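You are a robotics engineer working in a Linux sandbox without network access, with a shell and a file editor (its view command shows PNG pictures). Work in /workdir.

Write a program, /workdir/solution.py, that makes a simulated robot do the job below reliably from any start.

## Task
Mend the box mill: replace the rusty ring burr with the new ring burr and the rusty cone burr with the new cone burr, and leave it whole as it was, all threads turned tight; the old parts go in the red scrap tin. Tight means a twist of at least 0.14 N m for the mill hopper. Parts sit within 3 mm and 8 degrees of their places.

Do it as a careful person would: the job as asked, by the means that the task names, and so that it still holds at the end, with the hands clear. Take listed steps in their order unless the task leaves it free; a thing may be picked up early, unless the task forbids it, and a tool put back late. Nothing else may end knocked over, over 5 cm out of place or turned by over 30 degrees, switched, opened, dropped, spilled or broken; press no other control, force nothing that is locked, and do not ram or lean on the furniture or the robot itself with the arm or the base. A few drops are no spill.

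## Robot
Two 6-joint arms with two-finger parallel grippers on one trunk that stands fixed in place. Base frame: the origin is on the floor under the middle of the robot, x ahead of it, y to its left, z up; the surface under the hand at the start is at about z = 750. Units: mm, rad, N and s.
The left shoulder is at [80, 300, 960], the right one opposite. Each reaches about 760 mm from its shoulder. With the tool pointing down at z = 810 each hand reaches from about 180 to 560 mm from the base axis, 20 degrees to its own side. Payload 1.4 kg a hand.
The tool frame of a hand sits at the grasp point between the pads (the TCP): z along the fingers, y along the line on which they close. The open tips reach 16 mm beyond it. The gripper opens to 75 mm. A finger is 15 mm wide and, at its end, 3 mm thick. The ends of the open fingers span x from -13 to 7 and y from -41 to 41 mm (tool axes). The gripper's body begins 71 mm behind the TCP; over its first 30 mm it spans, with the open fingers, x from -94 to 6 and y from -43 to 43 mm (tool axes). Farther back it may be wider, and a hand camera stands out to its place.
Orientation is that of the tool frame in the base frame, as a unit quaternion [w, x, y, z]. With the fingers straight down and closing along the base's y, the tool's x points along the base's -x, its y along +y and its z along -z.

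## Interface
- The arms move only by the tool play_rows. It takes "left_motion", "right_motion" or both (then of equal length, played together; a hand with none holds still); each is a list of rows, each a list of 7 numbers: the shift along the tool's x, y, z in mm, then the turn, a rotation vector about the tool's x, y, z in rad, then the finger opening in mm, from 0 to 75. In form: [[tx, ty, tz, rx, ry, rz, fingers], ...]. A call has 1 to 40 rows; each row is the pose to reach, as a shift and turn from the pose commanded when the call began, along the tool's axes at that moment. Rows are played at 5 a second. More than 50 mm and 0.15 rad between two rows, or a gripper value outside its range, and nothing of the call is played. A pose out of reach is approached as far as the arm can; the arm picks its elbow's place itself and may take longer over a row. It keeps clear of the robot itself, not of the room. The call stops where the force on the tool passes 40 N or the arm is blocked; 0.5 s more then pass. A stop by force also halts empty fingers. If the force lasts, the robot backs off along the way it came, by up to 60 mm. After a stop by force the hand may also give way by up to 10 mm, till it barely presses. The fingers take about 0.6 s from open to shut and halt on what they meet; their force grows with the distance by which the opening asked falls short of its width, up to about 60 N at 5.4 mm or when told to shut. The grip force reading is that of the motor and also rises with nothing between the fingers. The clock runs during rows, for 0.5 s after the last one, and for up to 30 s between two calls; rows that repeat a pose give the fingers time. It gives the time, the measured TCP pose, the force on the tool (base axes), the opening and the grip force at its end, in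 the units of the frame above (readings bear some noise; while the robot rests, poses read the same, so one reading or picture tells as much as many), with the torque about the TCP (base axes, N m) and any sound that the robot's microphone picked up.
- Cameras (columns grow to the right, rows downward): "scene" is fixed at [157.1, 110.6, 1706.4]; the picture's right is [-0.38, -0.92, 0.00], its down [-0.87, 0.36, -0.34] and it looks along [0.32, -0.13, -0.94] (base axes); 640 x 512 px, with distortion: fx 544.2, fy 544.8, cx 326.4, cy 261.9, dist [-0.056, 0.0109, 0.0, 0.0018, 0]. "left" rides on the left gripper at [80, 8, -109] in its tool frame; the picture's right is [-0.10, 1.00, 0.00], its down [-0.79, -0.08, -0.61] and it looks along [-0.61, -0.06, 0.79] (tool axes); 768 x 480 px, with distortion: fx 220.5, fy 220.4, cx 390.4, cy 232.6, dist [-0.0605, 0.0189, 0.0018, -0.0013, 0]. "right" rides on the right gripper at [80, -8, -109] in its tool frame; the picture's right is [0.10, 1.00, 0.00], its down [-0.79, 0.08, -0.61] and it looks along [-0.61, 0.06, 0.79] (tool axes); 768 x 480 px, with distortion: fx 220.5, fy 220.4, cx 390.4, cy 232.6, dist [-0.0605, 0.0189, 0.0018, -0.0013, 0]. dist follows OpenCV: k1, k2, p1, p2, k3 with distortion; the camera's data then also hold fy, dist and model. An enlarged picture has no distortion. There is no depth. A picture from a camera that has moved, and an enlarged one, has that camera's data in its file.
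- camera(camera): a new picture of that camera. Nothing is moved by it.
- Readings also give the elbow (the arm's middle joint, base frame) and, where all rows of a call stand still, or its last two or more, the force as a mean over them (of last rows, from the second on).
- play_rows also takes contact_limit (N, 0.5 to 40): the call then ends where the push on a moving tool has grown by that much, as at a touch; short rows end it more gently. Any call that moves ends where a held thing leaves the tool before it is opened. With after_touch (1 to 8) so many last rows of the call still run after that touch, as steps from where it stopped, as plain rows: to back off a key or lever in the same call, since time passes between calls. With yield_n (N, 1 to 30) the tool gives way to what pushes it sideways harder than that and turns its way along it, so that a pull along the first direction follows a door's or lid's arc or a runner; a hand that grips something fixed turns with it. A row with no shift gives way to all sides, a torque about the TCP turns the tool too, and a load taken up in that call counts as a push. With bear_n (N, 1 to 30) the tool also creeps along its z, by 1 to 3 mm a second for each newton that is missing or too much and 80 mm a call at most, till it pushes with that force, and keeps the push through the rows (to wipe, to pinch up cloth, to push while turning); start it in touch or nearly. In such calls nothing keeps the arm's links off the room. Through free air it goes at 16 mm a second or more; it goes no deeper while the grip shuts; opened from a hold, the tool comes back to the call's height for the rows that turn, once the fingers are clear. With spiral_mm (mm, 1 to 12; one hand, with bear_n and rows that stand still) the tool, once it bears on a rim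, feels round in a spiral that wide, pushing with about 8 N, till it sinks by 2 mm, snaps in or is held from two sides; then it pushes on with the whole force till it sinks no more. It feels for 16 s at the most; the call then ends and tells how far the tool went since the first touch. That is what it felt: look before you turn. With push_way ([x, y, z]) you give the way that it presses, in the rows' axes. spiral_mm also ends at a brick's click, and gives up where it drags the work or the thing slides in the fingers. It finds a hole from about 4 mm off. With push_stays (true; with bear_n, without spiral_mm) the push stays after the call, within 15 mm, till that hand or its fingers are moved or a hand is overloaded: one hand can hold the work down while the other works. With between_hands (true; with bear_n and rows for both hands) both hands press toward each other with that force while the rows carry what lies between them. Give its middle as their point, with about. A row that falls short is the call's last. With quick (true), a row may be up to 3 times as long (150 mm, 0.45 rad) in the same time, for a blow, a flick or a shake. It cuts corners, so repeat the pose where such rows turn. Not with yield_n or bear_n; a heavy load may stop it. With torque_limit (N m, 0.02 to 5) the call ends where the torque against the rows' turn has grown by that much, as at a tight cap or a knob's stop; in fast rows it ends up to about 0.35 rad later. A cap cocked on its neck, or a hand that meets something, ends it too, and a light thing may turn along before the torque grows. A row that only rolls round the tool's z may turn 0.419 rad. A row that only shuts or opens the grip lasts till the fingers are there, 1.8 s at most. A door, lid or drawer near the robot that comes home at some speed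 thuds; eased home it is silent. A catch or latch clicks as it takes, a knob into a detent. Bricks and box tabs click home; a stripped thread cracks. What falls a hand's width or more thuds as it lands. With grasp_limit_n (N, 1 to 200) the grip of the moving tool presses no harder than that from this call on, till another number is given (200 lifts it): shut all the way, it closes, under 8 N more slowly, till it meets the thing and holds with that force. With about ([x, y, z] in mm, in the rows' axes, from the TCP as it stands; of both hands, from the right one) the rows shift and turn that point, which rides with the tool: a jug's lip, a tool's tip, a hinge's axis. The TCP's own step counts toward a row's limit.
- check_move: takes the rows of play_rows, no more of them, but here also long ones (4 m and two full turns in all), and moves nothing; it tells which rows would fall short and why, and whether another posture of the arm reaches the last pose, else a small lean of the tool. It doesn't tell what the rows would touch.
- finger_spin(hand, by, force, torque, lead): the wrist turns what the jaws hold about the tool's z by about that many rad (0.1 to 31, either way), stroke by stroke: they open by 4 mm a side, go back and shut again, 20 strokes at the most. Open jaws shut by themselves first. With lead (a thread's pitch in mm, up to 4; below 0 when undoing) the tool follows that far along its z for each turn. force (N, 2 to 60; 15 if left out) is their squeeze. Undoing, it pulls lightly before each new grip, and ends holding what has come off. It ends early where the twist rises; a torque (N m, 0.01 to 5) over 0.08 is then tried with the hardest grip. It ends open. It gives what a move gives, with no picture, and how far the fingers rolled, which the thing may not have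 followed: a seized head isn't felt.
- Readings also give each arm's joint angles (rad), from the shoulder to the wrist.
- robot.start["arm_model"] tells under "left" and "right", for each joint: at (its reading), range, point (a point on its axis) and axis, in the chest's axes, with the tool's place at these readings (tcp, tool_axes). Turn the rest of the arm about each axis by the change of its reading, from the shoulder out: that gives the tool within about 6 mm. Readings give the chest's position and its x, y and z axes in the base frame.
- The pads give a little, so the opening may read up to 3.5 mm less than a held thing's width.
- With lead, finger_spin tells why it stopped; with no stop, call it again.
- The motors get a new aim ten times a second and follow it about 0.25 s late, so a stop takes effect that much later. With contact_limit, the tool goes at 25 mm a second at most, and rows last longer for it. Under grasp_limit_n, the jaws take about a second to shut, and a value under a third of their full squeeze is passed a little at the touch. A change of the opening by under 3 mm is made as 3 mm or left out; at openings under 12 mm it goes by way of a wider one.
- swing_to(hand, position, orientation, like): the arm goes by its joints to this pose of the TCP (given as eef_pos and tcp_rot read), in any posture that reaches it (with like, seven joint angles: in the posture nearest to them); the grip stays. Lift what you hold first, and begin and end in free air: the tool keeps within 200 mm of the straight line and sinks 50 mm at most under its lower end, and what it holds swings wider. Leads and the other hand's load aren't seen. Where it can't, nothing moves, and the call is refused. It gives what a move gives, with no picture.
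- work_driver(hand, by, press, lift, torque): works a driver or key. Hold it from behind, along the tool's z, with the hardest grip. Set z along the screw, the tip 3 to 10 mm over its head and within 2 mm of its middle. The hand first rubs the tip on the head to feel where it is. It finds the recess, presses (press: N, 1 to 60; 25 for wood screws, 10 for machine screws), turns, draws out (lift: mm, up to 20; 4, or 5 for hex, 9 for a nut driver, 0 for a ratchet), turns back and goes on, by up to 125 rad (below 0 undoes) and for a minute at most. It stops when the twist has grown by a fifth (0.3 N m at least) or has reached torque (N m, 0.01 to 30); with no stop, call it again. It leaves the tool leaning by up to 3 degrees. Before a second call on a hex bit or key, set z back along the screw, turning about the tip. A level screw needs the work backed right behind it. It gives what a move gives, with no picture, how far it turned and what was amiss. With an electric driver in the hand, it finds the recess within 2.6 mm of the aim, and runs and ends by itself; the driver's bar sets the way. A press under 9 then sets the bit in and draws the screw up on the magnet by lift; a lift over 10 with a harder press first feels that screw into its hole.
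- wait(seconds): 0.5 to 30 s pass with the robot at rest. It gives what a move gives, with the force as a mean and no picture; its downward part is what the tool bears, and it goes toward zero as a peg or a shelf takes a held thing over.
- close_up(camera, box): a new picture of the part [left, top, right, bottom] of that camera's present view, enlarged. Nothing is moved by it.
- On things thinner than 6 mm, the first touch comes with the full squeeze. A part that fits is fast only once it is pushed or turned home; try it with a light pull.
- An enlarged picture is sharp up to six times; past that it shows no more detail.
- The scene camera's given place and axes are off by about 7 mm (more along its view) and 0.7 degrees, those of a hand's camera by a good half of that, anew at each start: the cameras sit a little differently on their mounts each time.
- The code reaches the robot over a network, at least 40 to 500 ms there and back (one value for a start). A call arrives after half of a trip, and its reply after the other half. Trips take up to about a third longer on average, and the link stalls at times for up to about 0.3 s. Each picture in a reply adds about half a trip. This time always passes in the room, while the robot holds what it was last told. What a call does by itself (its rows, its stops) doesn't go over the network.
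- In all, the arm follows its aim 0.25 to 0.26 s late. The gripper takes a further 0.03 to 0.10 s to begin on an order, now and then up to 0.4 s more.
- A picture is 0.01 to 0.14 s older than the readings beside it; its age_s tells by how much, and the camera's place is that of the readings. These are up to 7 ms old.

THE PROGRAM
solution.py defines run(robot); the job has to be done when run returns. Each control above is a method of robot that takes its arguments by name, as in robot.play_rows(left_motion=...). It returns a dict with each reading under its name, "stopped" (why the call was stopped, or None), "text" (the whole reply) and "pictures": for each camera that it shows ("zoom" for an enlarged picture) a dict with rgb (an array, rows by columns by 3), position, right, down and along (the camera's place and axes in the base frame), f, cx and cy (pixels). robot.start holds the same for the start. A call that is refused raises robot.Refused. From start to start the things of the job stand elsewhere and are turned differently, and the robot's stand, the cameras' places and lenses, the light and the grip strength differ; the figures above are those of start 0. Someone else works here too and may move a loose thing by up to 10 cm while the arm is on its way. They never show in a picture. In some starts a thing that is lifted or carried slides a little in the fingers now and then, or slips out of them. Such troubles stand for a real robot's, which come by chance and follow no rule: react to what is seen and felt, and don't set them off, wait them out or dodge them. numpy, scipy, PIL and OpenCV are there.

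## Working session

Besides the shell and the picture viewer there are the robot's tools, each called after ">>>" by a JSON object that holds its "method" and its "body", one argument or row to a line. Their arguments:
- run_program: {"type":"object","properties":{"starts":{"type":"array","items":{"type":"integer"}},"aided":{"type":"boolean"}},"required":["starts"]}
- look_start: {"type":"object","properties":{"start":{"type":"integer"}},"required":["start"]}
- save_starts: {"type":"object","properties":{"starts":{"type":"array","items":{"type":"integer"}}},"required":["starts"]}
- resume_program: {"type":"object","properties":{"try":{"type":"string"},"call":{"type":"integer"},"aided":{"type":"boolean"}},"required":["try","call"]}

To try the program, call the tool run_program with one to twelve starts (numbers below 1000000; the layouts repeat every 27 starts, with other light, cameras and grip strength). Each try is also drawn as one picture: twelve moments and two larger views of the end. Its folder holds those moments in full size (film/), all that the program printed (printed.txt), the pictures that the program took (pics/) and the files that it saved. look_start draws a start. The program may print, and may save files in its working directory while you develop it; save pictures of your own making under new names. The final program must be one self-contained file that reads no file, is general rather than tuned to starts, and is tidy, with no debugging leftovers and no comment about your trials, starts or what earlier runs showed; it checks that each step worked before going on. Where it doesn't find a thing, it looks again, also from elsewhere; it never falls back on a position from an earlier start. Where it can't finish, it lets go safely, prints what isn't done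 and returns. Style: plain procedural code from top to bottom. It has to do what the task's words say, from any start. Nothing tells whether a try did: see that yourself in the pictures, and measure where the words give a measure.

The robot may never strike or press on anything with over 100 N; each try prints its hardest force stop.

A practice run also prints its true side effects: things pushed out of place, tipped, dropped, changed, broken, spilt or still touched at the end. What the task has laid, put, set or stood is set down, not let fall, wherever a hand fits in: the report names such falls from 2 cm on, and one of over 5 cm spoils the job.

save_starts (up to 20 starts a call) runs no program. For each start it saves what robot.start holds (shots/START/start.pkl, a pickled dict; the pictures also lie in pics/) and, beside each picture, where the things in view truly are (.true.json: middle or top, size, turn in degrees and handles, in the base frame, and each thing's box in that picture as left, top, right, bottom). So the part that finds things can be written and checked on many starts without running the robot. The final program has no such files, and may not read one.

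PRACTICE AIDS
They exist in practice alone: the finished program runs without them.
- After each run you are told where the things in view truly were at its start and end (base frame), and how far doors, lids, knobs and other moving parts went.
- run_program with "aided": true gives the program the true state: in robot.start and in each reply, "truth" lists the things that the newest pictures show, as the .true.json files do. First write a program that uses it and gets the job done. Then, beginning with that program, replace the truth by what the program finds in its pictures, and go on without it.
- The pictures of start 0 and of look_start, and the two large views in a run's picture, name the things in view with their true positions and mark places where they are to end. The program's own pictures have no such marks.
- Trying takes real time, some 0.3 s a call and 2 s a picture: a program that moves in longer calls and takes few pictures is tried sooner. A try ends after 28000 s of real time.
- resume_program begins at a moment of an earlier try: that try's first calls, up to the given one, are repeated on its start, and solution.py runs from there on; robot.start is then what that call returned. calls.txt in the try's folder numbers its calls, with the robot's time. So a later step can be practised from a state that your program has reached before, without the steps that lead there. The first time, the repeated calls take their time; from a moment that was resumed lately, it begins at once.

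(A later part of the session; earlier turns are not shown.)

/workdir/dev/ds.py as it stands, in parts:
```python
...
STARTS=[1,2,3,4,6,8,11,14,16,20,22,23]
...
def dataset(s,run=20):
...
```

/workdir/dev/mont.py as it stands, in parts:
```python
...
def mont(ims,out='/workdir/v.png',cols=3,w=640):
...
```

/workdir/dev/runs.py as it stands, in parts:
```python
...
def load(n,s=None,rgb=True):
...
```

```bash
cd /workdir; cat dev/core.py dev/harness.py dev/exp.py dev/ds.py dev/bundle.py dev/mont.py dev/fit1.py dev/runs.py; cat solution.py
```

```text
import glob as _g,os as _o
for _f in sorted(_g.glob('/workdir/src/*.py')):
    if not _o.path.basename(_f).startswith('z'): exec(compile(open(_f).read(),_f,'exec'))
np.set_printoptions(precision=2,suppress=True,linewidth=200)
def draw(pic,shape,pose,img=None,col=(0,255,0)):
    im=np.ascontiguousarray(pic['rgb']).copy() if img is None else img
    for u,v in outline(pic,shape,pose)[1]: cv2.circle(im,(int(u*16),int(v*16)),14,col,-1,cv2.LINE_AA,4)
    return im
def dbg(*a):
    print(*[np.round(x,2) if isinstance(x,(float,np.floating,np.ndarray)) else x for x in a])
def show(h,tag=''):
    R,p=tool(h);r=S['now'];print(tag,f"[{getattr(S['robot'],'n',0)}] t",r['time_s'],'p',np.round(p,1),'yaw',round(heading(np.cross(R[:,1],Z))/DEG,1),'F',r[h+'_contact_force'],'T',r[h+'_torque'],'w',r[h+'_grip_width'],r[h+'_grasp_force'])
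def tr(*names):
    for n in names:
        t=S['robot'].truth.get(n)
        if t: print('     truth',n,t['centre'],t['yaw'],t['tilt'])
def keep(name):
    import pickle
    pickle.dump({k:v for k,v in S.items() if k not in('robot','now')},open('/workdir/dev/'+name+'.state','wb'));print('KEPT',name,'at call',S['robot'].n)
def restore(robot,name):
    import pickle
    S.clear();S.update(pickle.load(open('/workdir/dev/'+name+'.state','rb')));S['robot']=robot;S['now']=robot.start;S.setdefault('held',{'left':None,'right':None})
import pickle,sys,time,numpy as np
np.set_printoptions(precision=2,suppress=True,linewidth=200)
class Logged:
    def __init__(s,robot,quiet=True):
        s.r=robot;s.start=robot.start;s.Refused=robot.Refused;s.n=0
        s.f=open('log.pkl','wb');pickle.dump(('start',{},robot.start),s.f);s.truth={}
        s.note(robot.start)
        if quiet: sys.stdout=open('out.txt','w',buffering=1)
    def note(s,r):
        for t in r.get('truth',[]):
            if 'centre' in t: s.truth[t['name']]=t
    def __getattr__(s,name):
        def f(**k):
            s.n+=1
            r=getattr(s.r,name)(**k);s.note(r)
            r2=dict(r);r2['pictures']={c:{a:b for a,b in p.items() if a!='rgb'} for c,p in r.get('pictures',{}).items()}
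            pickle.dump((name,k,r2),s.f);s.f.flush()
            ex=[l for l in r['text'].split('\n') if not l.startswith(('left_','right_','chest','time_s','left joints','right joints','taken','truth')) and 'an f, cx' not in l]
            if ex and name!='check_move': print(f'   [{s.n}] {name}>',' | '.join(ex)[:400])
            return r
        return f
from core import *
from harness import Logged
def see_mill(h,M,shape=whole_mill,reach=30):
    pic=close_up(h,M[1]+90*Z,90)
    c=seek(pic,shape,[turned(shifted(M,Z*dz),rot(Z*a*DEG),M[1]) for a in(-4,0,4) for dz in(-10,0,10)],reach,1.5)
    P,info,sc=max([fit([pic],shape,g,stiffness(30,5),(3,3,2,2,1.4,1,.6,.4,.3,.3)) for _,g in c[:3]],key=lambda r:r[2])
    dbg('mill',sc,gap(M,P)*[1,1,1,57,57,57]);return P
def arc(pose,M,angle,rise=0,step=.1):
    n=int(np.ceil(abs(angle)/step));return [shifted(turned(pose,rot(M[0][:,2]*angle*i/n),M[1]),Z*rise*i/n) for i in range(1,n+1)]
def pin(pose,shift,turn,spin=1e-3):
    return stiffness(shift,[turn,turn,spin],pose[0])
def see_part(h,name,P,reach=15,tilt=2):
    sh=PARTS[name]['edges'];pic=close_up(h,apply(P,[25*(name=='crank'),0,PARTS[name]['height']/2]),{'ring':35,'cone':30,'hopper':50,'crank':55}[name])
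    c=seek(pic,sh,[shifted(P,Z*dz) for dz in(-4,0,4)],reach,.7)
    Q,info,sc=max([fit([pic],sh,g,pin(g,5,tilt,5 if name=='crank' else 1e-3),(1.4,1,.6,.4,.3,.2,.2)) for _,g in c[:2]],key=lambda r:r[2])
    dbg('see',name,sc,gap(P,Q)*[1,1,1,57,57,57]);return Q
def see_held(h):
    name,H=S['held'][h];P=chain(tool(h),H);sh=PARTS[name]['edges']
    pic=close_up(h,apply(P,[25*(name=='crank'),0,PARTS[name]['height']/2]),{'ring':32,'cone':25,'hopper':45,'crank':55}[name]);pic['blockers']=pic['blockers'][:1]
    c=seek(pic,sh,[P],4,.4)
    Q,info,sc=fit([pic],sh,c[0][1],pin(P,2,3,3 if name=='crank' else 1e-3),(1,.6,.4,.3,.2,.2),P)
    dbg('held',name,sc,gap(P,Q)*[1,1,1,57,57,57]);S['held'][h]=(name,chain(inverse(tool(h)),Q))
    cv2.imwrite(f'held{S["robot"].n:03d}.png',draw(pic,sh,Q)[...,::-1])
def local_mill(h,stage):
    M=S['M'];sh=mill_edges(stage);pic=close_up(h,M[1]+85*Z,80)
    c=seek(pic,sh,[M],6,.7)
    Q,info,sc=fit([pic],sh,c[0][1],stiffness(3,.5),(1.4,1,.6,.4,.3,.3),M)
    dbg('mill',sc,gap(M,Q)*[1,1,1,57,57,57]);S['M']=Q
    cv2.imwrite(f'mill{S["robot"].n:03d}.png',draw(pic,sh,Q)[...,::-1])
def goal(h,z,off=(0,0)):
    """tool pose that puts the held part on the mill axis with its foot at z"""
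    M=S['M'];H=S['held'][h][1];P=chain(tool(h),H)
    return chain((between(P[0][:,2],M[0][:,2])@P[0],apply(M,[0,0,z])+[*off,0]),inverse(H))
def where(h,tag=''):
    P=chain(inverse(S['M']),chain(tool(h),S['held'][h][1]));r=S['now'];dbg(tag,f"[{S['robot'].n}]",'t',r['time_s'],'part in mill',S['M'][0]@P[1],'axis',S['M'][0]@P[0][:,2]*57*[1,1,0],'F',r[h+'_contact_force'],'T',r[h+'_torque'],'w',opening(h))
def pick(h,name,P,z,w,yaw,tilt=8*DEG,force=30):
    R=pointing(yaw,tilt);g=(R,P[1]+z*Z);set_fingers(h,w)
    glide(h,shifted(g,150*Z));glide(h,shifted(g,45*Z));P=see_part(h,name,P);g=(between(Z,P[0][:,2])@R,apply(P,[0,0,z]))
    glide(h,g,10);settle(h,g);set_fingers(h,0,grasp_limit_n=force);show(h,'shut');S['held'][h]=(name,chain(inverse(tool(h)),P))
    glide(h,shifted(tool(h),30*Z),10);see_held(h)
def press(h,n,rows=5,**k):
    way=tool(h)[0].T@-S['M'][0][:,2]
    return act('play_rows',**{h+'_motion':[[0,0,0,0,0,0,S['fingers'][h]]]*rows},bear_n=n,push_way=[float(v) for v in way],**k)
from core import *
from runs import load
from mont import mont
import pickle,os
STARTS=[1,2,3,4,6,8,11,14,16,20,22,23]
class Fake:
    def __init__(s,start): s.start=start;s.Refused=KeyError;s.next=None;s.n=0
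    def __getattr__(s,n): return lambda **k:s.next
def dataset(s,run=20):
    f=f'/workdir/dev/cache/{run}_{s}.pkl'
    if os.path.exists(f):
        T,P=pickle.load(open(f,'rb'))
    else:
        L=load(run,s);R=Fake(L[0][2]);begin(R);P=[];T={};seenm=set()
        for nm,k,r in L:
            for t in r.get('truth',[]):
                if 'centre' in t: T[t['name']]=t
            if 'left_eef_pos' in r: S['now']=r
            R.next=r
            if nm=='close_up' and k['camera'] not in seenm: seenm.add(k['camera']);measure_mount(k['camera']);continue
            if nm in('camera','close_up'):
                p=mounted(k['camera'],as_picture(list(r['pictures'].values())[0]));p['cam']=k['camera'];p.pop('img')
                if k['camera']!='scene':p['q']=joints(k['camera']);p['tool']=tool(k['camera'])
                P.append(p)
        os.makedirs('/workdir/dev/cache',exist_ok=True);pickle.dump((T,P),open(f,'wb'))
    for p in P: p['img']=contrast(p['rgb'])
    return T,P
if __name__=='__main__':
    ims=[]
    for s in STARTS:
        T,P=dataset(s)
        if s in(1,4,8,11,22,23): ims+=[P[0]['rgb'],P[1]['rgb'],P[5 if s in(4,8) else 4]['rgb']]
    mont(ims,cols=3,w=560)
from core import *
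def bundle(views,mk,G,names,reps=8,widths=None,prior=None,verbose=True):
    """views: list of [pics,pose]; mk(G)(eye)->(edges, visible mask, tags) with fixed point count per eye"""
    N=len(names)
    for rep in range(reps):
        H=np.eye(N)*1e-2;g=np.zeros(N);parts=[];res={}
        wd=widths[rep] if widths else (1.0 if rep<3 else .4)
        for v in views:
            pics,pose=v[:2];A=[];B=[];b=[];W=[];TG=[]
            for pic in pics:
                eye=apply(inverse(pose),pic['pose'][1]);E,ok,tag=mk(G,eye);ok=ok&seen(pic,apply(pose,E[:,:3]));E=E[ok];P=apply(pose,E[:,:3]);uv=project(pic,P)
                if len(P)<5: continue
                t=unit(project(pic,P+.1*E[:,3:]@pose[0].T)-uv);n=np.c_[-t[:,1],t[:,0]];sc=px_per_mm(pic,P.mean(0));sp=max(1.3,wd*sc)
                d,w=nearest_edges(pic,uv,n,sp,2.5*sc)
                push=np.array([((project(pic,P+.01*e)-uv)*n).sum(1) for e in(X,Y,Z)]).T*100
                B.append(np.c_[push,np.cross(P-pose[1],push)]/sc)
                A.append(np.array([((project(pic,apply(pose,mk({**G,k:G[k]+1e-3},eye)[0][ok,:3]))-uv)*n).sum(1)/1e-3 for k in names]).reshape(N,len(P)).T/sc);b.append(d/sc);W.append(w/(1+(d/sp/.5)**2));TG.append(tag[ok])
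            A,B,b,W,TG=map(np.concatenate,(A,B,b,W,TG))
            for t in set(TG): res.setdefault(str(t),[]).extend(abs(b[TG==t]))
            Hb=(B.T*W)@B+(np.diag([1e-3]*3+[1]*3) if prior is None else prior);Hab=(A.T*W)@B;gb=(B.T*W)@b;K=Hab@np.linalg.inv(Hb)
            H+=(A.T*W)@A-K@Hab.T;g+=(A.T*W)@b-K@gb;parts.append((Hb,Hab,gb))
        x=np.linalg.solve(H,g)
        for k,xx in zip(names,x): G[k]+=xx
        for v,(Hb,Hab,gb) in zip(views,parts): v[1]=nudged(v[1],np.linalg.solve(Hb,gb-Hab.T@x))
    if verbose: print({k:round(float(G[k]),2) for k in names},'\n  res',{k:round(float(np.median(v)),2) for k,v in res.items()})
def pack(items,eye,solids):
    E=np.vstack([e for t,e in items]);return E,~hidden(E[:,:3],eye,solids),np.hstack([[t]*len(e) for t,e in items if len(e)])
import sys,glob,numpy as np
from PIL import Image
def mont(ims,out='/workdir/v.png',cols=3,w=640):
    L=[]
    for im in ims:
        if isinstance(im,str): im=Image.open(im).convert('RGB')
        else: im=Image.fromarray(np.ascontiguousarray(im))
        L.append(im.resize((w,int(round(im.height*w/im.width))),Image.LANCZOS))
    h=max(i.height for i in L);rows=(len(L)+cols-1)//cols
    M=Image.new('RGB',(w*min(cols,len(L)),h*rows))
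    for i,im in enumerate(L): M.paste(im,(w*(i%cols),h*(i//cols)))
    M.save(out)
if __name__=='__main__':
    run=sorted(glob.glob(f'/workdir/runs/{int(sys.argv[1]):03d}_*'))[0]
    fs=[f for f in sorted(glob.glob(run+'/pics/*.png')) if '/000_' not in f]
    idx=eval(sys.argv[2]) if len(sys.argv)>2 else range(len(fs))
    print(len(fs))
    mont([fs[i] for i in idx],cols=int(sys.argv[3]) if len(sys.argv)>3 else 3,w=int(sys.argv[4]) if len(sys.argv)>4 else 640)
from bundle import *
from runs import load
import pickle
from mont import mont
S.update(pickle.load(open('e4.state','rb')))
def pics_of(n,h='left'):
    out=[]
    for nm,k,r in load(n):
        if 'left_eef_pos' in r: S['now']=r
        if nm=='close_up' and k['camera']!='scene':
            p=mounted(k['camera'],as_picture(r['pictures']['zoom']));p['tool']=tool(k['camera']);p['w']=opening(k['camera']);out.append(p)
    return out
if __name__=='__main__':
    P=pics_of(11);M=S['M']
    def mk(G,eye):
        it=[('box',np.vstack(box_edges(eye))),('no',circle(G['no'],G['nz'],60)),('ni',circle(G['ni'],G['nz'],60)),('col',circle(G['cr'],G['cz'],60)),('floor',circle(G['ni'],G['fz'],40)),
           ('sp',flanks(G['sr'],100,G['sr'],148,20,eye)),('tip',circle(G['tr'],G['tz'],16))]
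        E,ok,tag=pack(it,eye,BOX_SOLIDS+[drum(2.8,86,2.8,150)])
        m=tag=='floor';t=(G['nz']-E[m,2])/(eye[2]-E[m,2]);q=E[m,:3]+(eye-E[m,:3])*t[:,None];ok[m]&=np.hypot(q[:,0],q[:,1])<G['ni']-.5
        m=tag=='col';ok[m]&=~hidden(E[m,:3],eye,[drum(G['no']+.5,85,G['no']+.5,G['nz'])])
        return E,ok,tag
    G=dict(no=25.3,ni=21.4,nz=93,cr=31,cz=85,fz=85,sr=3,tr=2,tz=152)
    views=[]
    for i in range(8,16,2):
        sh=lambda eye:in_sight(box_edges(eye),eye,BOX_SOLIDS)
        c=seek(P[i],sh,[shifted(M,Z*d) for d in(-4,0,4)],10,1)
        pose,_,sc=fit([P[i]],sh,c[0][1],stiffness(10,2));print(sc,gap(M,pose)*[1,1,1,57,57,57]);views.append([P[i:i+2],pose])
    bundle(views,mk,G,list(G),reps=12,widths=[1.5,1.5,1,1,1,.6,.6,.4,.4,.3,.3,.3])
    def sh(eye):
        E,ok,t=mk(G,eye);return E[ok]
    mont([draw(v[0][1],sh,v[1]) for v in views],cols=2,w=768)
import pickle,glob,numpy as np
from PIL import Image
def folder(n,s=None): return sorted(glob.glob(f'/workdir/runs/{int(n):03d}_start'+('*' if s is None else str(s))))[0]
def load(n,s=None,rgb=True):
    d=folder(n,s);L=[]
    with open(d+'/log.pkl','rb') as f:
        while True:
            try: L.append(pickle.load(f))
            except EOFError: break
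    fs=[f for f in sorted(glob.glob(d+'/pics/*.png')) if '/000_' not in f]
    fs.sort(key=lambda f:int(f.split('/')[-1].split('_')[0]))
    P=[p for nm,k,r in L[1:] for p in r['pictures'].values()]
    for p,f in zip(P[::-1],fs[::-1]):
        p['file']=f
        if rgb: p['rgb']=np.array(Image.open(f).convert('RGB'))
    return L
import sys; sys.path.insert(0,'/workdir/dev')
from exp import *
def perch(h,b,r=290,z=1000,tilt=20*DEG):
    return pointing(b,tilt),np.array([60,SIDE[h]*300,z])+r*level(b)
def run(robot):
    robot=Logged(robot);begin(robot)
    for h in SIDE:
        p=tool(h);glide(h,shifted(p,70*Z),40);b=bearing(h,p[1]);glide(h,perch(h,b),45,.14)
        if abs(b)>.2: glide(h,perch(h,0),45,.14)
        measure_mount(h);picture(h)
    picture('scene')
    for h,bs in(('left',(-.7,0)),('right',(.7,0,-.9))):
        for b in bs:
            glide(h,perch(h,b),45,.14)
            if b: picture(h)
    h='right';T=robot.truth;B=np.array(T['spares board']['centre']);az=bearing(h,B)
    def go(R,p):
        for k in range(12):
            q=(R,p-10*k*level(az)*(1 if norm((B-[60,-300,0])[:2])>330 else -1))
            if slack(h,q)>.03: return glide(h,q,45,.14)
    go(pointing(az,.3),B+190*Z);close_up(h,B,170)
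    for a,t,d in((-1.,.4,150),(1.,.2,150),(0,.6,170),(0,.1,150)):
        go(pointing(az+a,t),B+d*Z);close_up(h,B,130)
    for n in('new ring burr','new cone burr'):
        P=np.array(robot.truth[n]['centre']);az=bearing(h,P)
        for a,t in((-.8,.3),(.8,.15)):
            go(pointing(az+a,t),P+75*Z);close_up(h,P,45)
```

```bash
cd /workdir/dev; cat > /tmp/a.py <<'E'
import sys; sys.path.insert(0,'/workdir/dev')
from ds import *
ims=[]
for s in (1,2,8,11):
    T,P=dataset(s)
    ims+=[P[1]['rgb'],P[6]['rgb'],P[9]['rgb']]
mont(ims,cols=3,w=600)
T,P=dataset(2)
for k,v in T.items(): print(k,v)
E
python /tmp/a.py
```

```text
box mill {'name': 'box mill', 'centre': [522.0, 373.0, 826.0], 'size': [110.0, 110.0, 152.0], 'yaw': -119.0, 'tilt': 0, 'foot_top_z': [750.0, 902.0]}
new ring burr {'name': 'new ring burr', 'centre': [481.0, -149.0, 770.0], 'size': [42.0, 42.0, 20.0], 'yaw': -141.0, 'tilt': 34, 'foot_top_z': [745.0, 794.0]}
new cone burr {'name': 'new cone burr', 'centre': [555.0, -71.0, 783.0], 'size': [22.0, 22.0, 34.0], 'yaw': -87.0, 'tilt': 0, 'foot_top_z': [766.0, 800.0]}
mill hopper {'name': 'mill hopper', 'centre': [522.0, 373.0, 860.0], 'size': [58.0, 58.0, 50.0], 'yaw': -119.0, 'tilt': 0, 'foot_top_z': [835.0, 885.0]}
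mill crank {'name': 'mill crank', 'centre': [506.0, 343.0, 906.0], 'size': [89.0, 22.0, 30.0], 'yaw': -119.0, 'tilt': 0, 'foot_top_z': [891.0, 921.0]}
rusty ring burr {'name': 'rusty ring burr', 'centre': [522.0, 373.0, 845.0], 'size': [42.0, 42.0, 20.0], 'yaw': -119.0, 'tilt': 0, 'foot_top_z': [835.0, 855.0]}
rusty cone burr {'name': 'rusty cone burr', 'centre': [522.0, 373.0, 852.0], 'size': [22.0, 22.0, 34.0], 'yaw': -119.0, 'tilt': 0, 'foot_top_z': [835.0, 869.0]}
spares board {'name': 'spares board', 'centre': [538.0, -100.0, 758.0], 'size': [140.0, 90.0, 16.0], 'yaw': -90.0, 'tilt': 0, 'foot_top_z': [750.0, 766.0]}
shallow washing basket {'name': 'shallow washing basket', 'centre': [460.0, 790.0, 772.0], 'size': [385.0, 280.0, 45.0], 'yaw': 0.0, 'tilt': 0, 'foot_top_z': [750.0, 795.0]}
blue gym shorts {'name': 'blue gym shorts', 'centre': [470.0, 798.0, 785.0], 'corners': [[618.0, 917.0, 764.0], [300.0, 857.0, 768.0], [290.0, 778.0, 781.0], [517.0, 672.0, 761.0]], 'top_z': 856.0, 'own_corners': [[501.0, 841.0, 755.0], [403.0, 821.0, 755.0], [404.0, 859.0, 774.0], [480.0, 908.0, 756.0]], 'lies_open': 0.21, 'neck': [384.0, 796.0, 807.0]}
red scrap tin {'name': 'red scrap tin', 'centre': [521.0, 126.0, 764.0], 'size': [150.0, 120.0, 28.0], 'yaw': -41.0, 'tilt': 0, 'foot_top_z': [750.0, 778.0]}
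box mill leaflet {'name': 'box mill leaflet', 'centre': [860.0, 100.0, 883.0], 'size': [420.0, 193.0, 265.0], 'yaw': -90.0, 'tilt': 0, 'foot_top_z': [750.0, 1015.0]}
```

View /workdir/v.png

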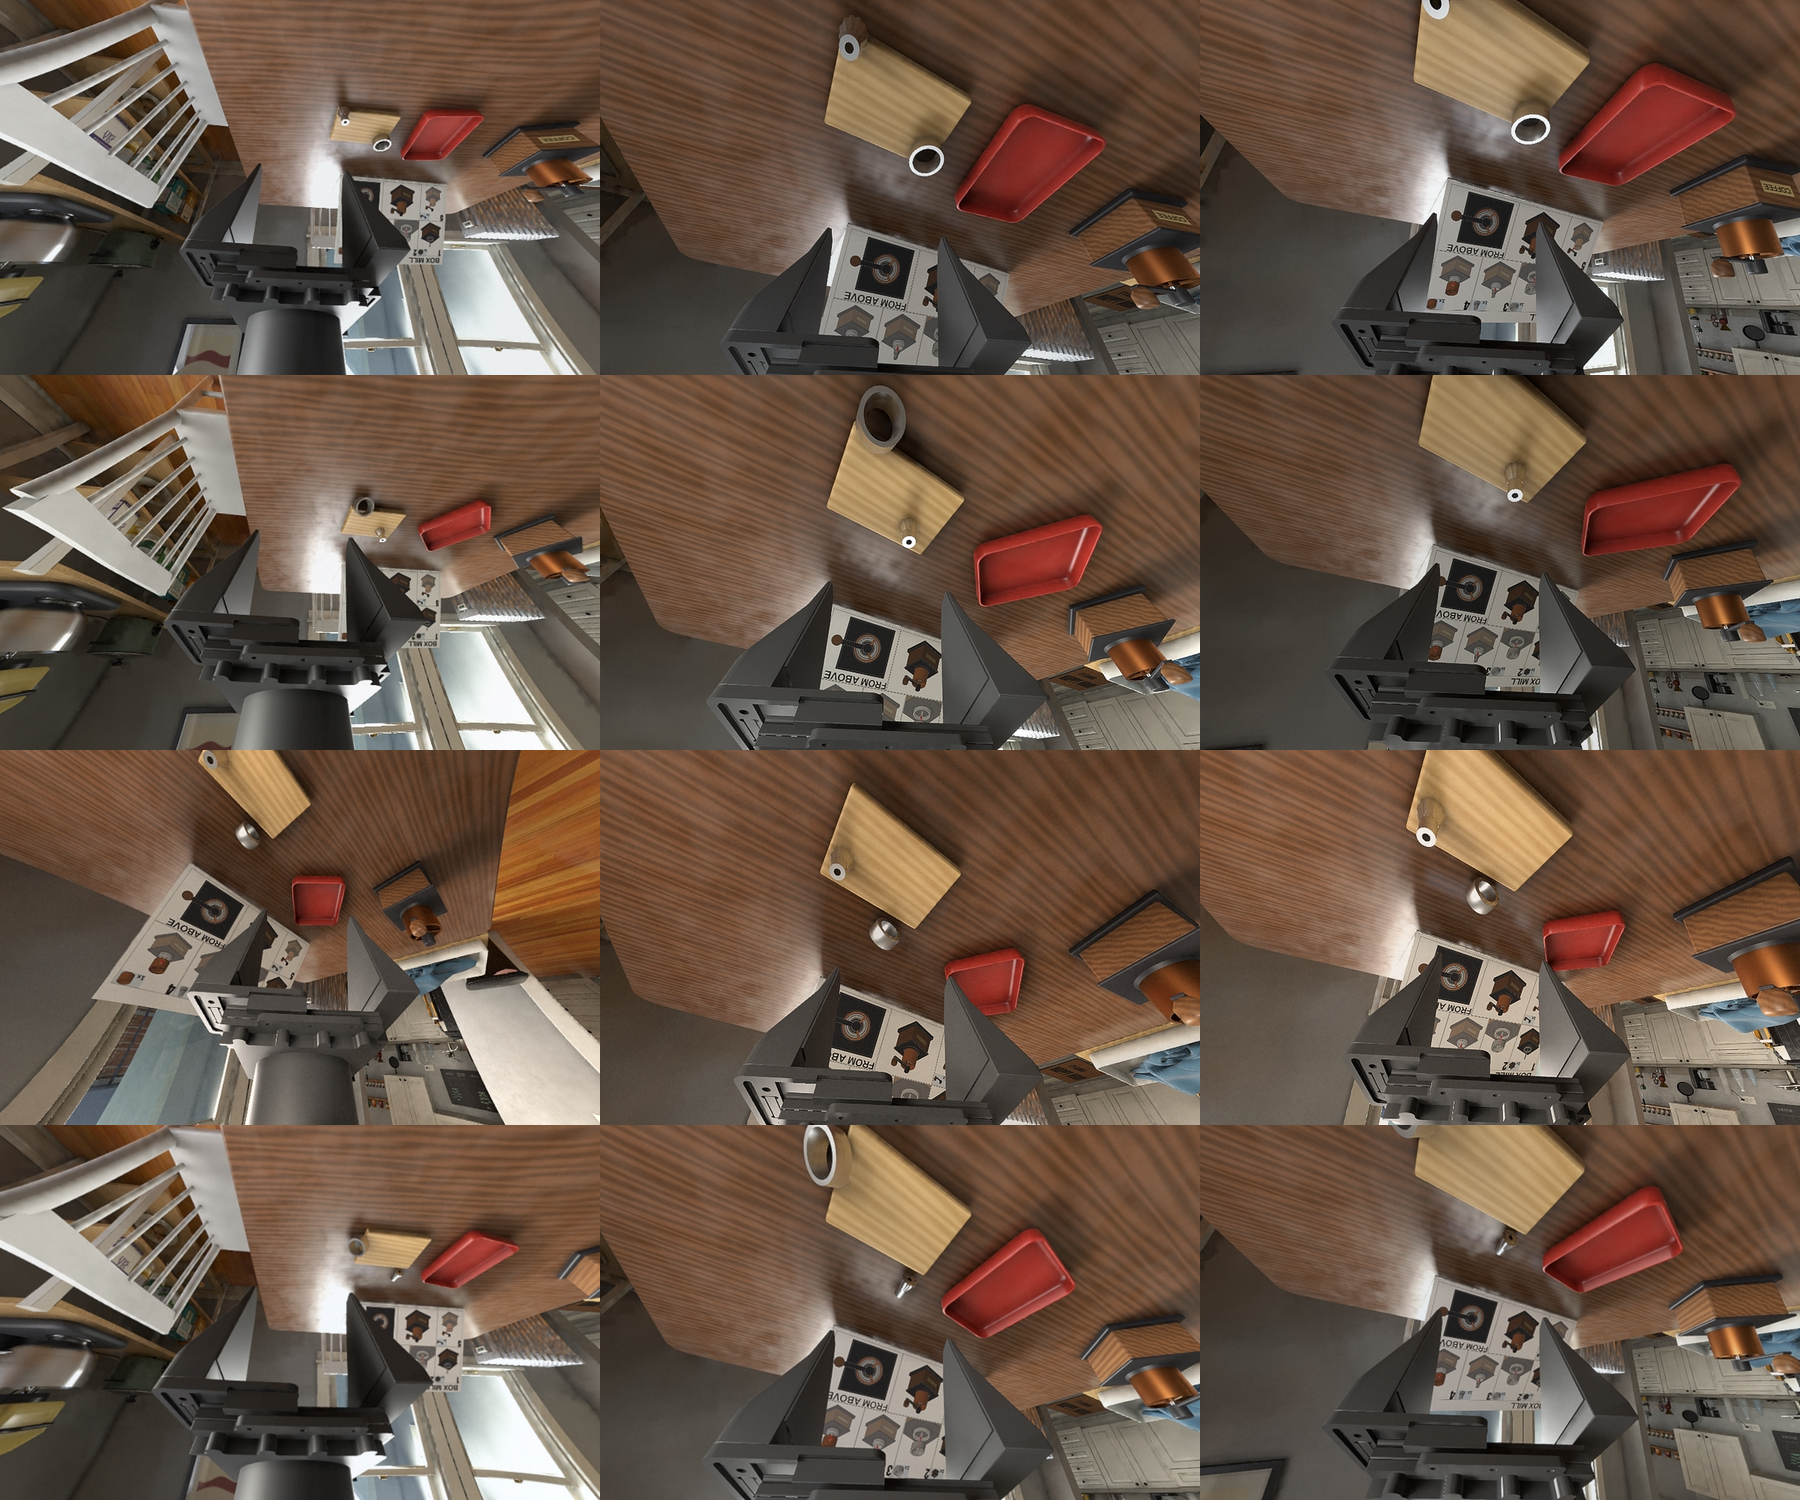

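```bash
cd /workdir/dev; cat > /tmp/a.py <<'E'
import sys; sys.path.insert(0,'/workdir/dev')
from ds import *
ims=[]
for s in STARTS:
    T,P=dataset(s)
    ims+=[P[2]['rgb']]
mont(ims,cols=4,w=480)
E
python /tmp/a.py; ls /workdir/shots | tr '\n' ' '
```

```text
0 1 10 11 12 13 14 15 16 17 18 19 2 20 21 22 23 24 25 26 27 28 29 3 30 31 32 33 34 35 4 59 6 7 8 9 
```

View /workdir/v.png

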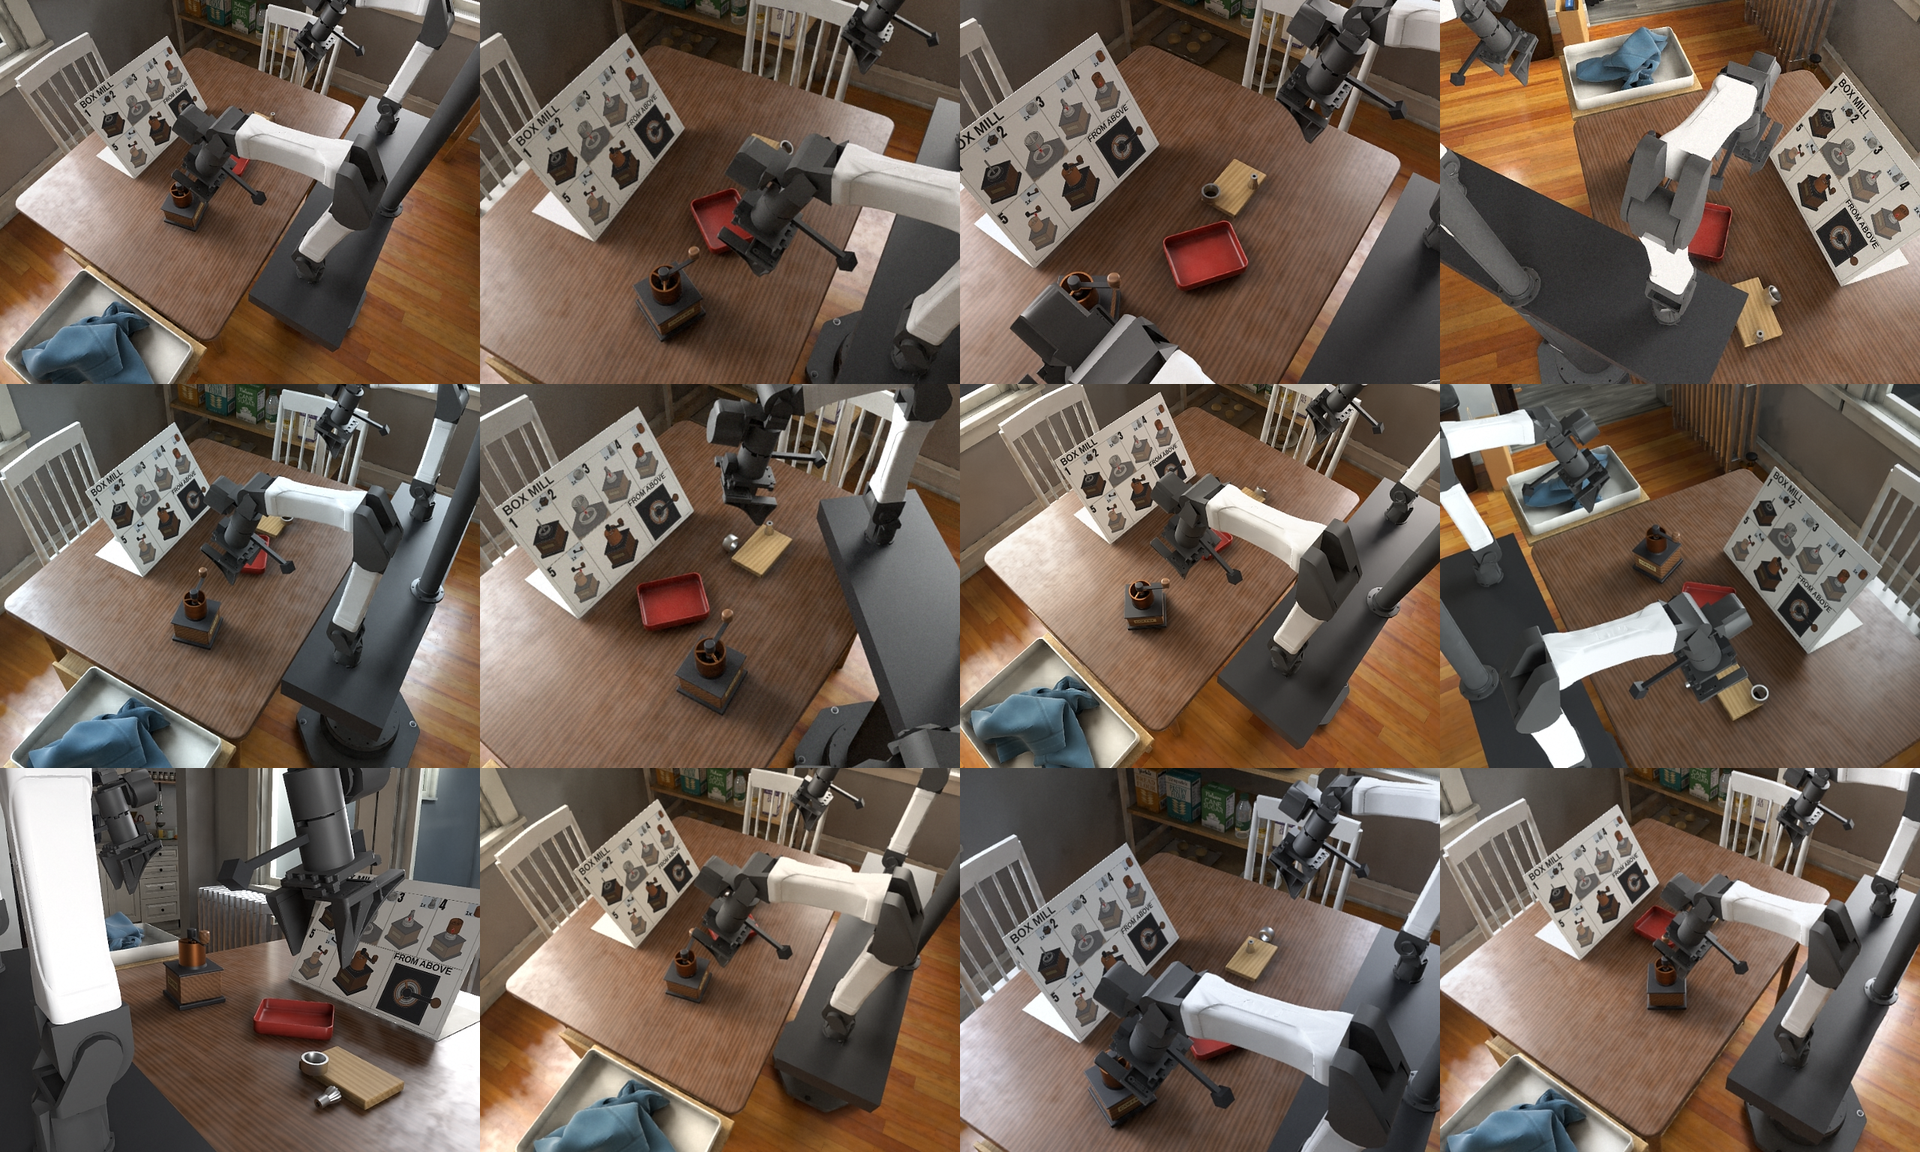

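```bash
cd /workdir/dev; cat > /tmp/a.py <<'E'
import json,glob,numpy as np
def truth(s):
    T={}
    for f in glob.glob(f'/workdir/shots/{s}/**/*.true.json',recursive=True):
        d=json.load(open(f))
        L=d if isinstance(d,list) else d.get('things',d)
        for t in L:
            if 'centre' in t: T[t['name']]=t
    return T
for s in list(range(5))+[32]+list(range(6,27)):
    T=truth(s)
    def g(n,tilt=False):
        t=T.get(n)
        if not t: return '--'
        return '(%4d,%4d%s)y%4d'%(t['centre'][0],t['centre'][1],',%d'%t['centre'][2] if tilt else '',t['yaw'])+(' t%2d'%t['tilt'] if tilt else '')
    print('%2d'%s,'M',g('box mill'),'T',g('red scrap tin'),'B',g('spares board'),'R',g('new ring burr',1),'C',g('new cone burr',1),'L',g('box mill leaflet'))
E
python /tmp/a.py; ls /workdir/shots/1 /workdir/shots/1/*
```

```text
 0 M ( 465, 223)y-122 T ( 550,  15)y  44 B ( 488,-200)y -90 R ( 485,-137,776)y  26 t 0 C ( 478,-212,783)y-171 t 0 L --
 1 M ( 482, 287)y -77 T ( 489,  39)y-172 B ( 488,-150)y -90 R ( 514, -95,776)y 161 t 0 C ( 446,-210,783)y  -4 t 0 L --
 2 M ( 522, 373)y-119 T -- B ( 538,-100)y -90 R ( 481,-149,770)y-141 t34 C ( 555, -71,783)y -87 t 0 L --
 3 M ( 549, 174)y-145 T ( 442, -61)y  54 B ( 488,-250)y -90 R ( 516,-193,776)y 178 t 0 C ( 454,-273,783)y -63 t 0 L --
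 4 M ( 416, -60)y-176 T ( 303,-266)y-166 B ( 168,-451)y-135 R ( 218,-479,771)y-102 t41 C ( 116,-486,783)y  33 t 0 L ( 537,-537)y-135
32 M ( 485, 301)y-141 T ( 567,  96)y  91 B ( 488,-150)y -90 R ( 530, -80,770)y 152 t37 C ( 473, -89,783)y  93 t 0 L --
 6 M ( 456, 351)y -76 T ( 482,  36)y 113 B ( 488,-150)y -90 R ( 447,-158,776)y-126 t 0 C ( 566,-107,759)y 107 t97 L --
 7 M ( 443, 236)y -76 T ( 456, -26)y 165 B ( 488,-200)y -90 R ( 472,-187,776)y  -5 t 0 C ( 452,-133,783)y  -4 t 0 L --
 8 M ( 479, -53)y-128 T ( 542,-258)y   6 B ( 310,-380)y-135 R ( 385,-405,770)y-141 t90 C ( 284,-429,783)y -98 t 0 L ( 679,-466)y-135
 9 M ( 431, 229)y -53 T ( 468,   2)y  37 B ( 438,-200)y -90 R ( 480,-145,776)y  44 t 0 C ( 452,-226,783)y-103 t 0 L --
10 M ( 487, 251)y -78 T ( 621,  -3)y -97 B ( 538,-200)y -90 R ( 484,-140,770)y-171 t36 C ( 505,-267,783)y  96 t 0 L --
11 M ( 453, 400)y-135 T ( 499,  91)y 172 B ( 488,-100)y -90 R ( 475,-180,771)y -71 t40 C ( 567, -42,759)y  76 t97 L --
12 M ( 485, 191)y -68 T ( 484, -16)y  36 B ( 488,-250)y -90 R ( 457,-222,776)y -42 t 0 C ( 488,-285,783)y   0 t 0 L --
13 M ( 384, 156)y -42 T ( 477, -25)y  -5 B ( 488,-200)y -90 R ( 528,-192,776)y  10 t 0 C ( 475,-300,759)y 157 t97 L --
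14 M ( 512, 204)y -64 T ( 561,  -1)y -39 B ( 488,-250)y -90 R ( 529,-302,776)y -19 t 0 C ( 407,-188,759)y -76 t97 L --
15 M ( 444, 193)y -92 T ( 613,  92)y  50 B ( 538,-150)y -90 R ( 497,-218,771)y-112 t40 C ( 502, -45,759)y  19 t97 L --
16 M ( 454, 183)y -97 T ( 550, -51)y -48 B ( 488,-250)y -90 R ( 445,-215,776)y-165 t 0 C ( 411,-276,759)y-107 t97 L --
17 M ( 496, 222)y-135 T ( 499,  17)y  19 B ( 538,-200)y -90 R ( 516,-121,771)y -39 t43 C ( 507,-269,783)y  71 t 0 L --
18 M ( 403, 236)y-117 T ( 468,  44)y-180 B ( 488,-150)y -90 R ( 508,-148,776)y 130 t 0 C ( 417,-107,759)y-112 t97 L --
19 M ( 478, 259)y-127 T ( 467, -70)y  81 B ( 488,-250)y -90 R ( 539,-190,770)y 174 t39 C ( 453,-290,783)y -51 t 0 L --
20 M ( 491, 297)y -81 T ( 475,  41)y-131 B ( 488,-150)y -90 R ( 461,-110,776)y -15 t 0 C ( 565, -94,759)y -70 t97 L --
21 M ( 463, 177)y -62 T ( 538, -17)y  -2 B ( 488,-200)y -90 R ( 439,-262,770)y-136 t38 C ( 523,-227,783)y 104 t 0 L --
22 M ( 495, 255)y-114 T ( 402,   8)y-126 B ( 438,-250)y -90 R ( 440,-342,770)y 180 t90 C ( 453,-266,783)y  92 t 0 L --
23 M ( 460, 259)y -55 T ( 621,  61)y 180 B ( 538,-100)y -90 R ( 509,-120,776)y -57 t 0 C ( 600,-211,759)y 161 t97 L --
24 M ( 518, 244)y -68 T ( 618,  27)y -81 B ( 538,-200)y -90 R ( 517,-137,776)y  54 t 0 C ( 540,-248,783)y-136 t 0 L --
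25 M ( 450, 246)y-109 T ( 404, -26)y  34 B ( 438,-250)y -90 R ( 455,-212,776)y -10 t 0 C ( 457,-302,783)y  -9 t 0 L ( 760, -50)y -90
26 M ( 482, 234)y-123 T ( 410,  13)y-153 B ( 438,-200)y -90 R ( 408,-218,776)y 169 t 0 C ( 474,-245,783)y 141 t 0 L --
/workdir/shots/1/start.pkl

/workdir/shots/1:
pics
start.pkl

/workdir/shots/1/pics:
000_left.json
000_left.png
000_left.true.json
000_right.json
000_right.png
000_right.true.json
000_scene.json
000_scene.png
000_scene.true.json
```

```bash
cd /workdir/dev; cat > /tmp/a.py <<'E'
import sys; sys.path.insert(0,'/workdir/dev')
from ds import *
ims=[]
for s in (1,8):
    T,P=dataset(s)
    ims+=[P[i]['rgb'] for i in (7,8,11,12,13,14)]
mont(ims,cols=3,w=640)
E
python /tmp/a.py
```

```text
(no output)
```

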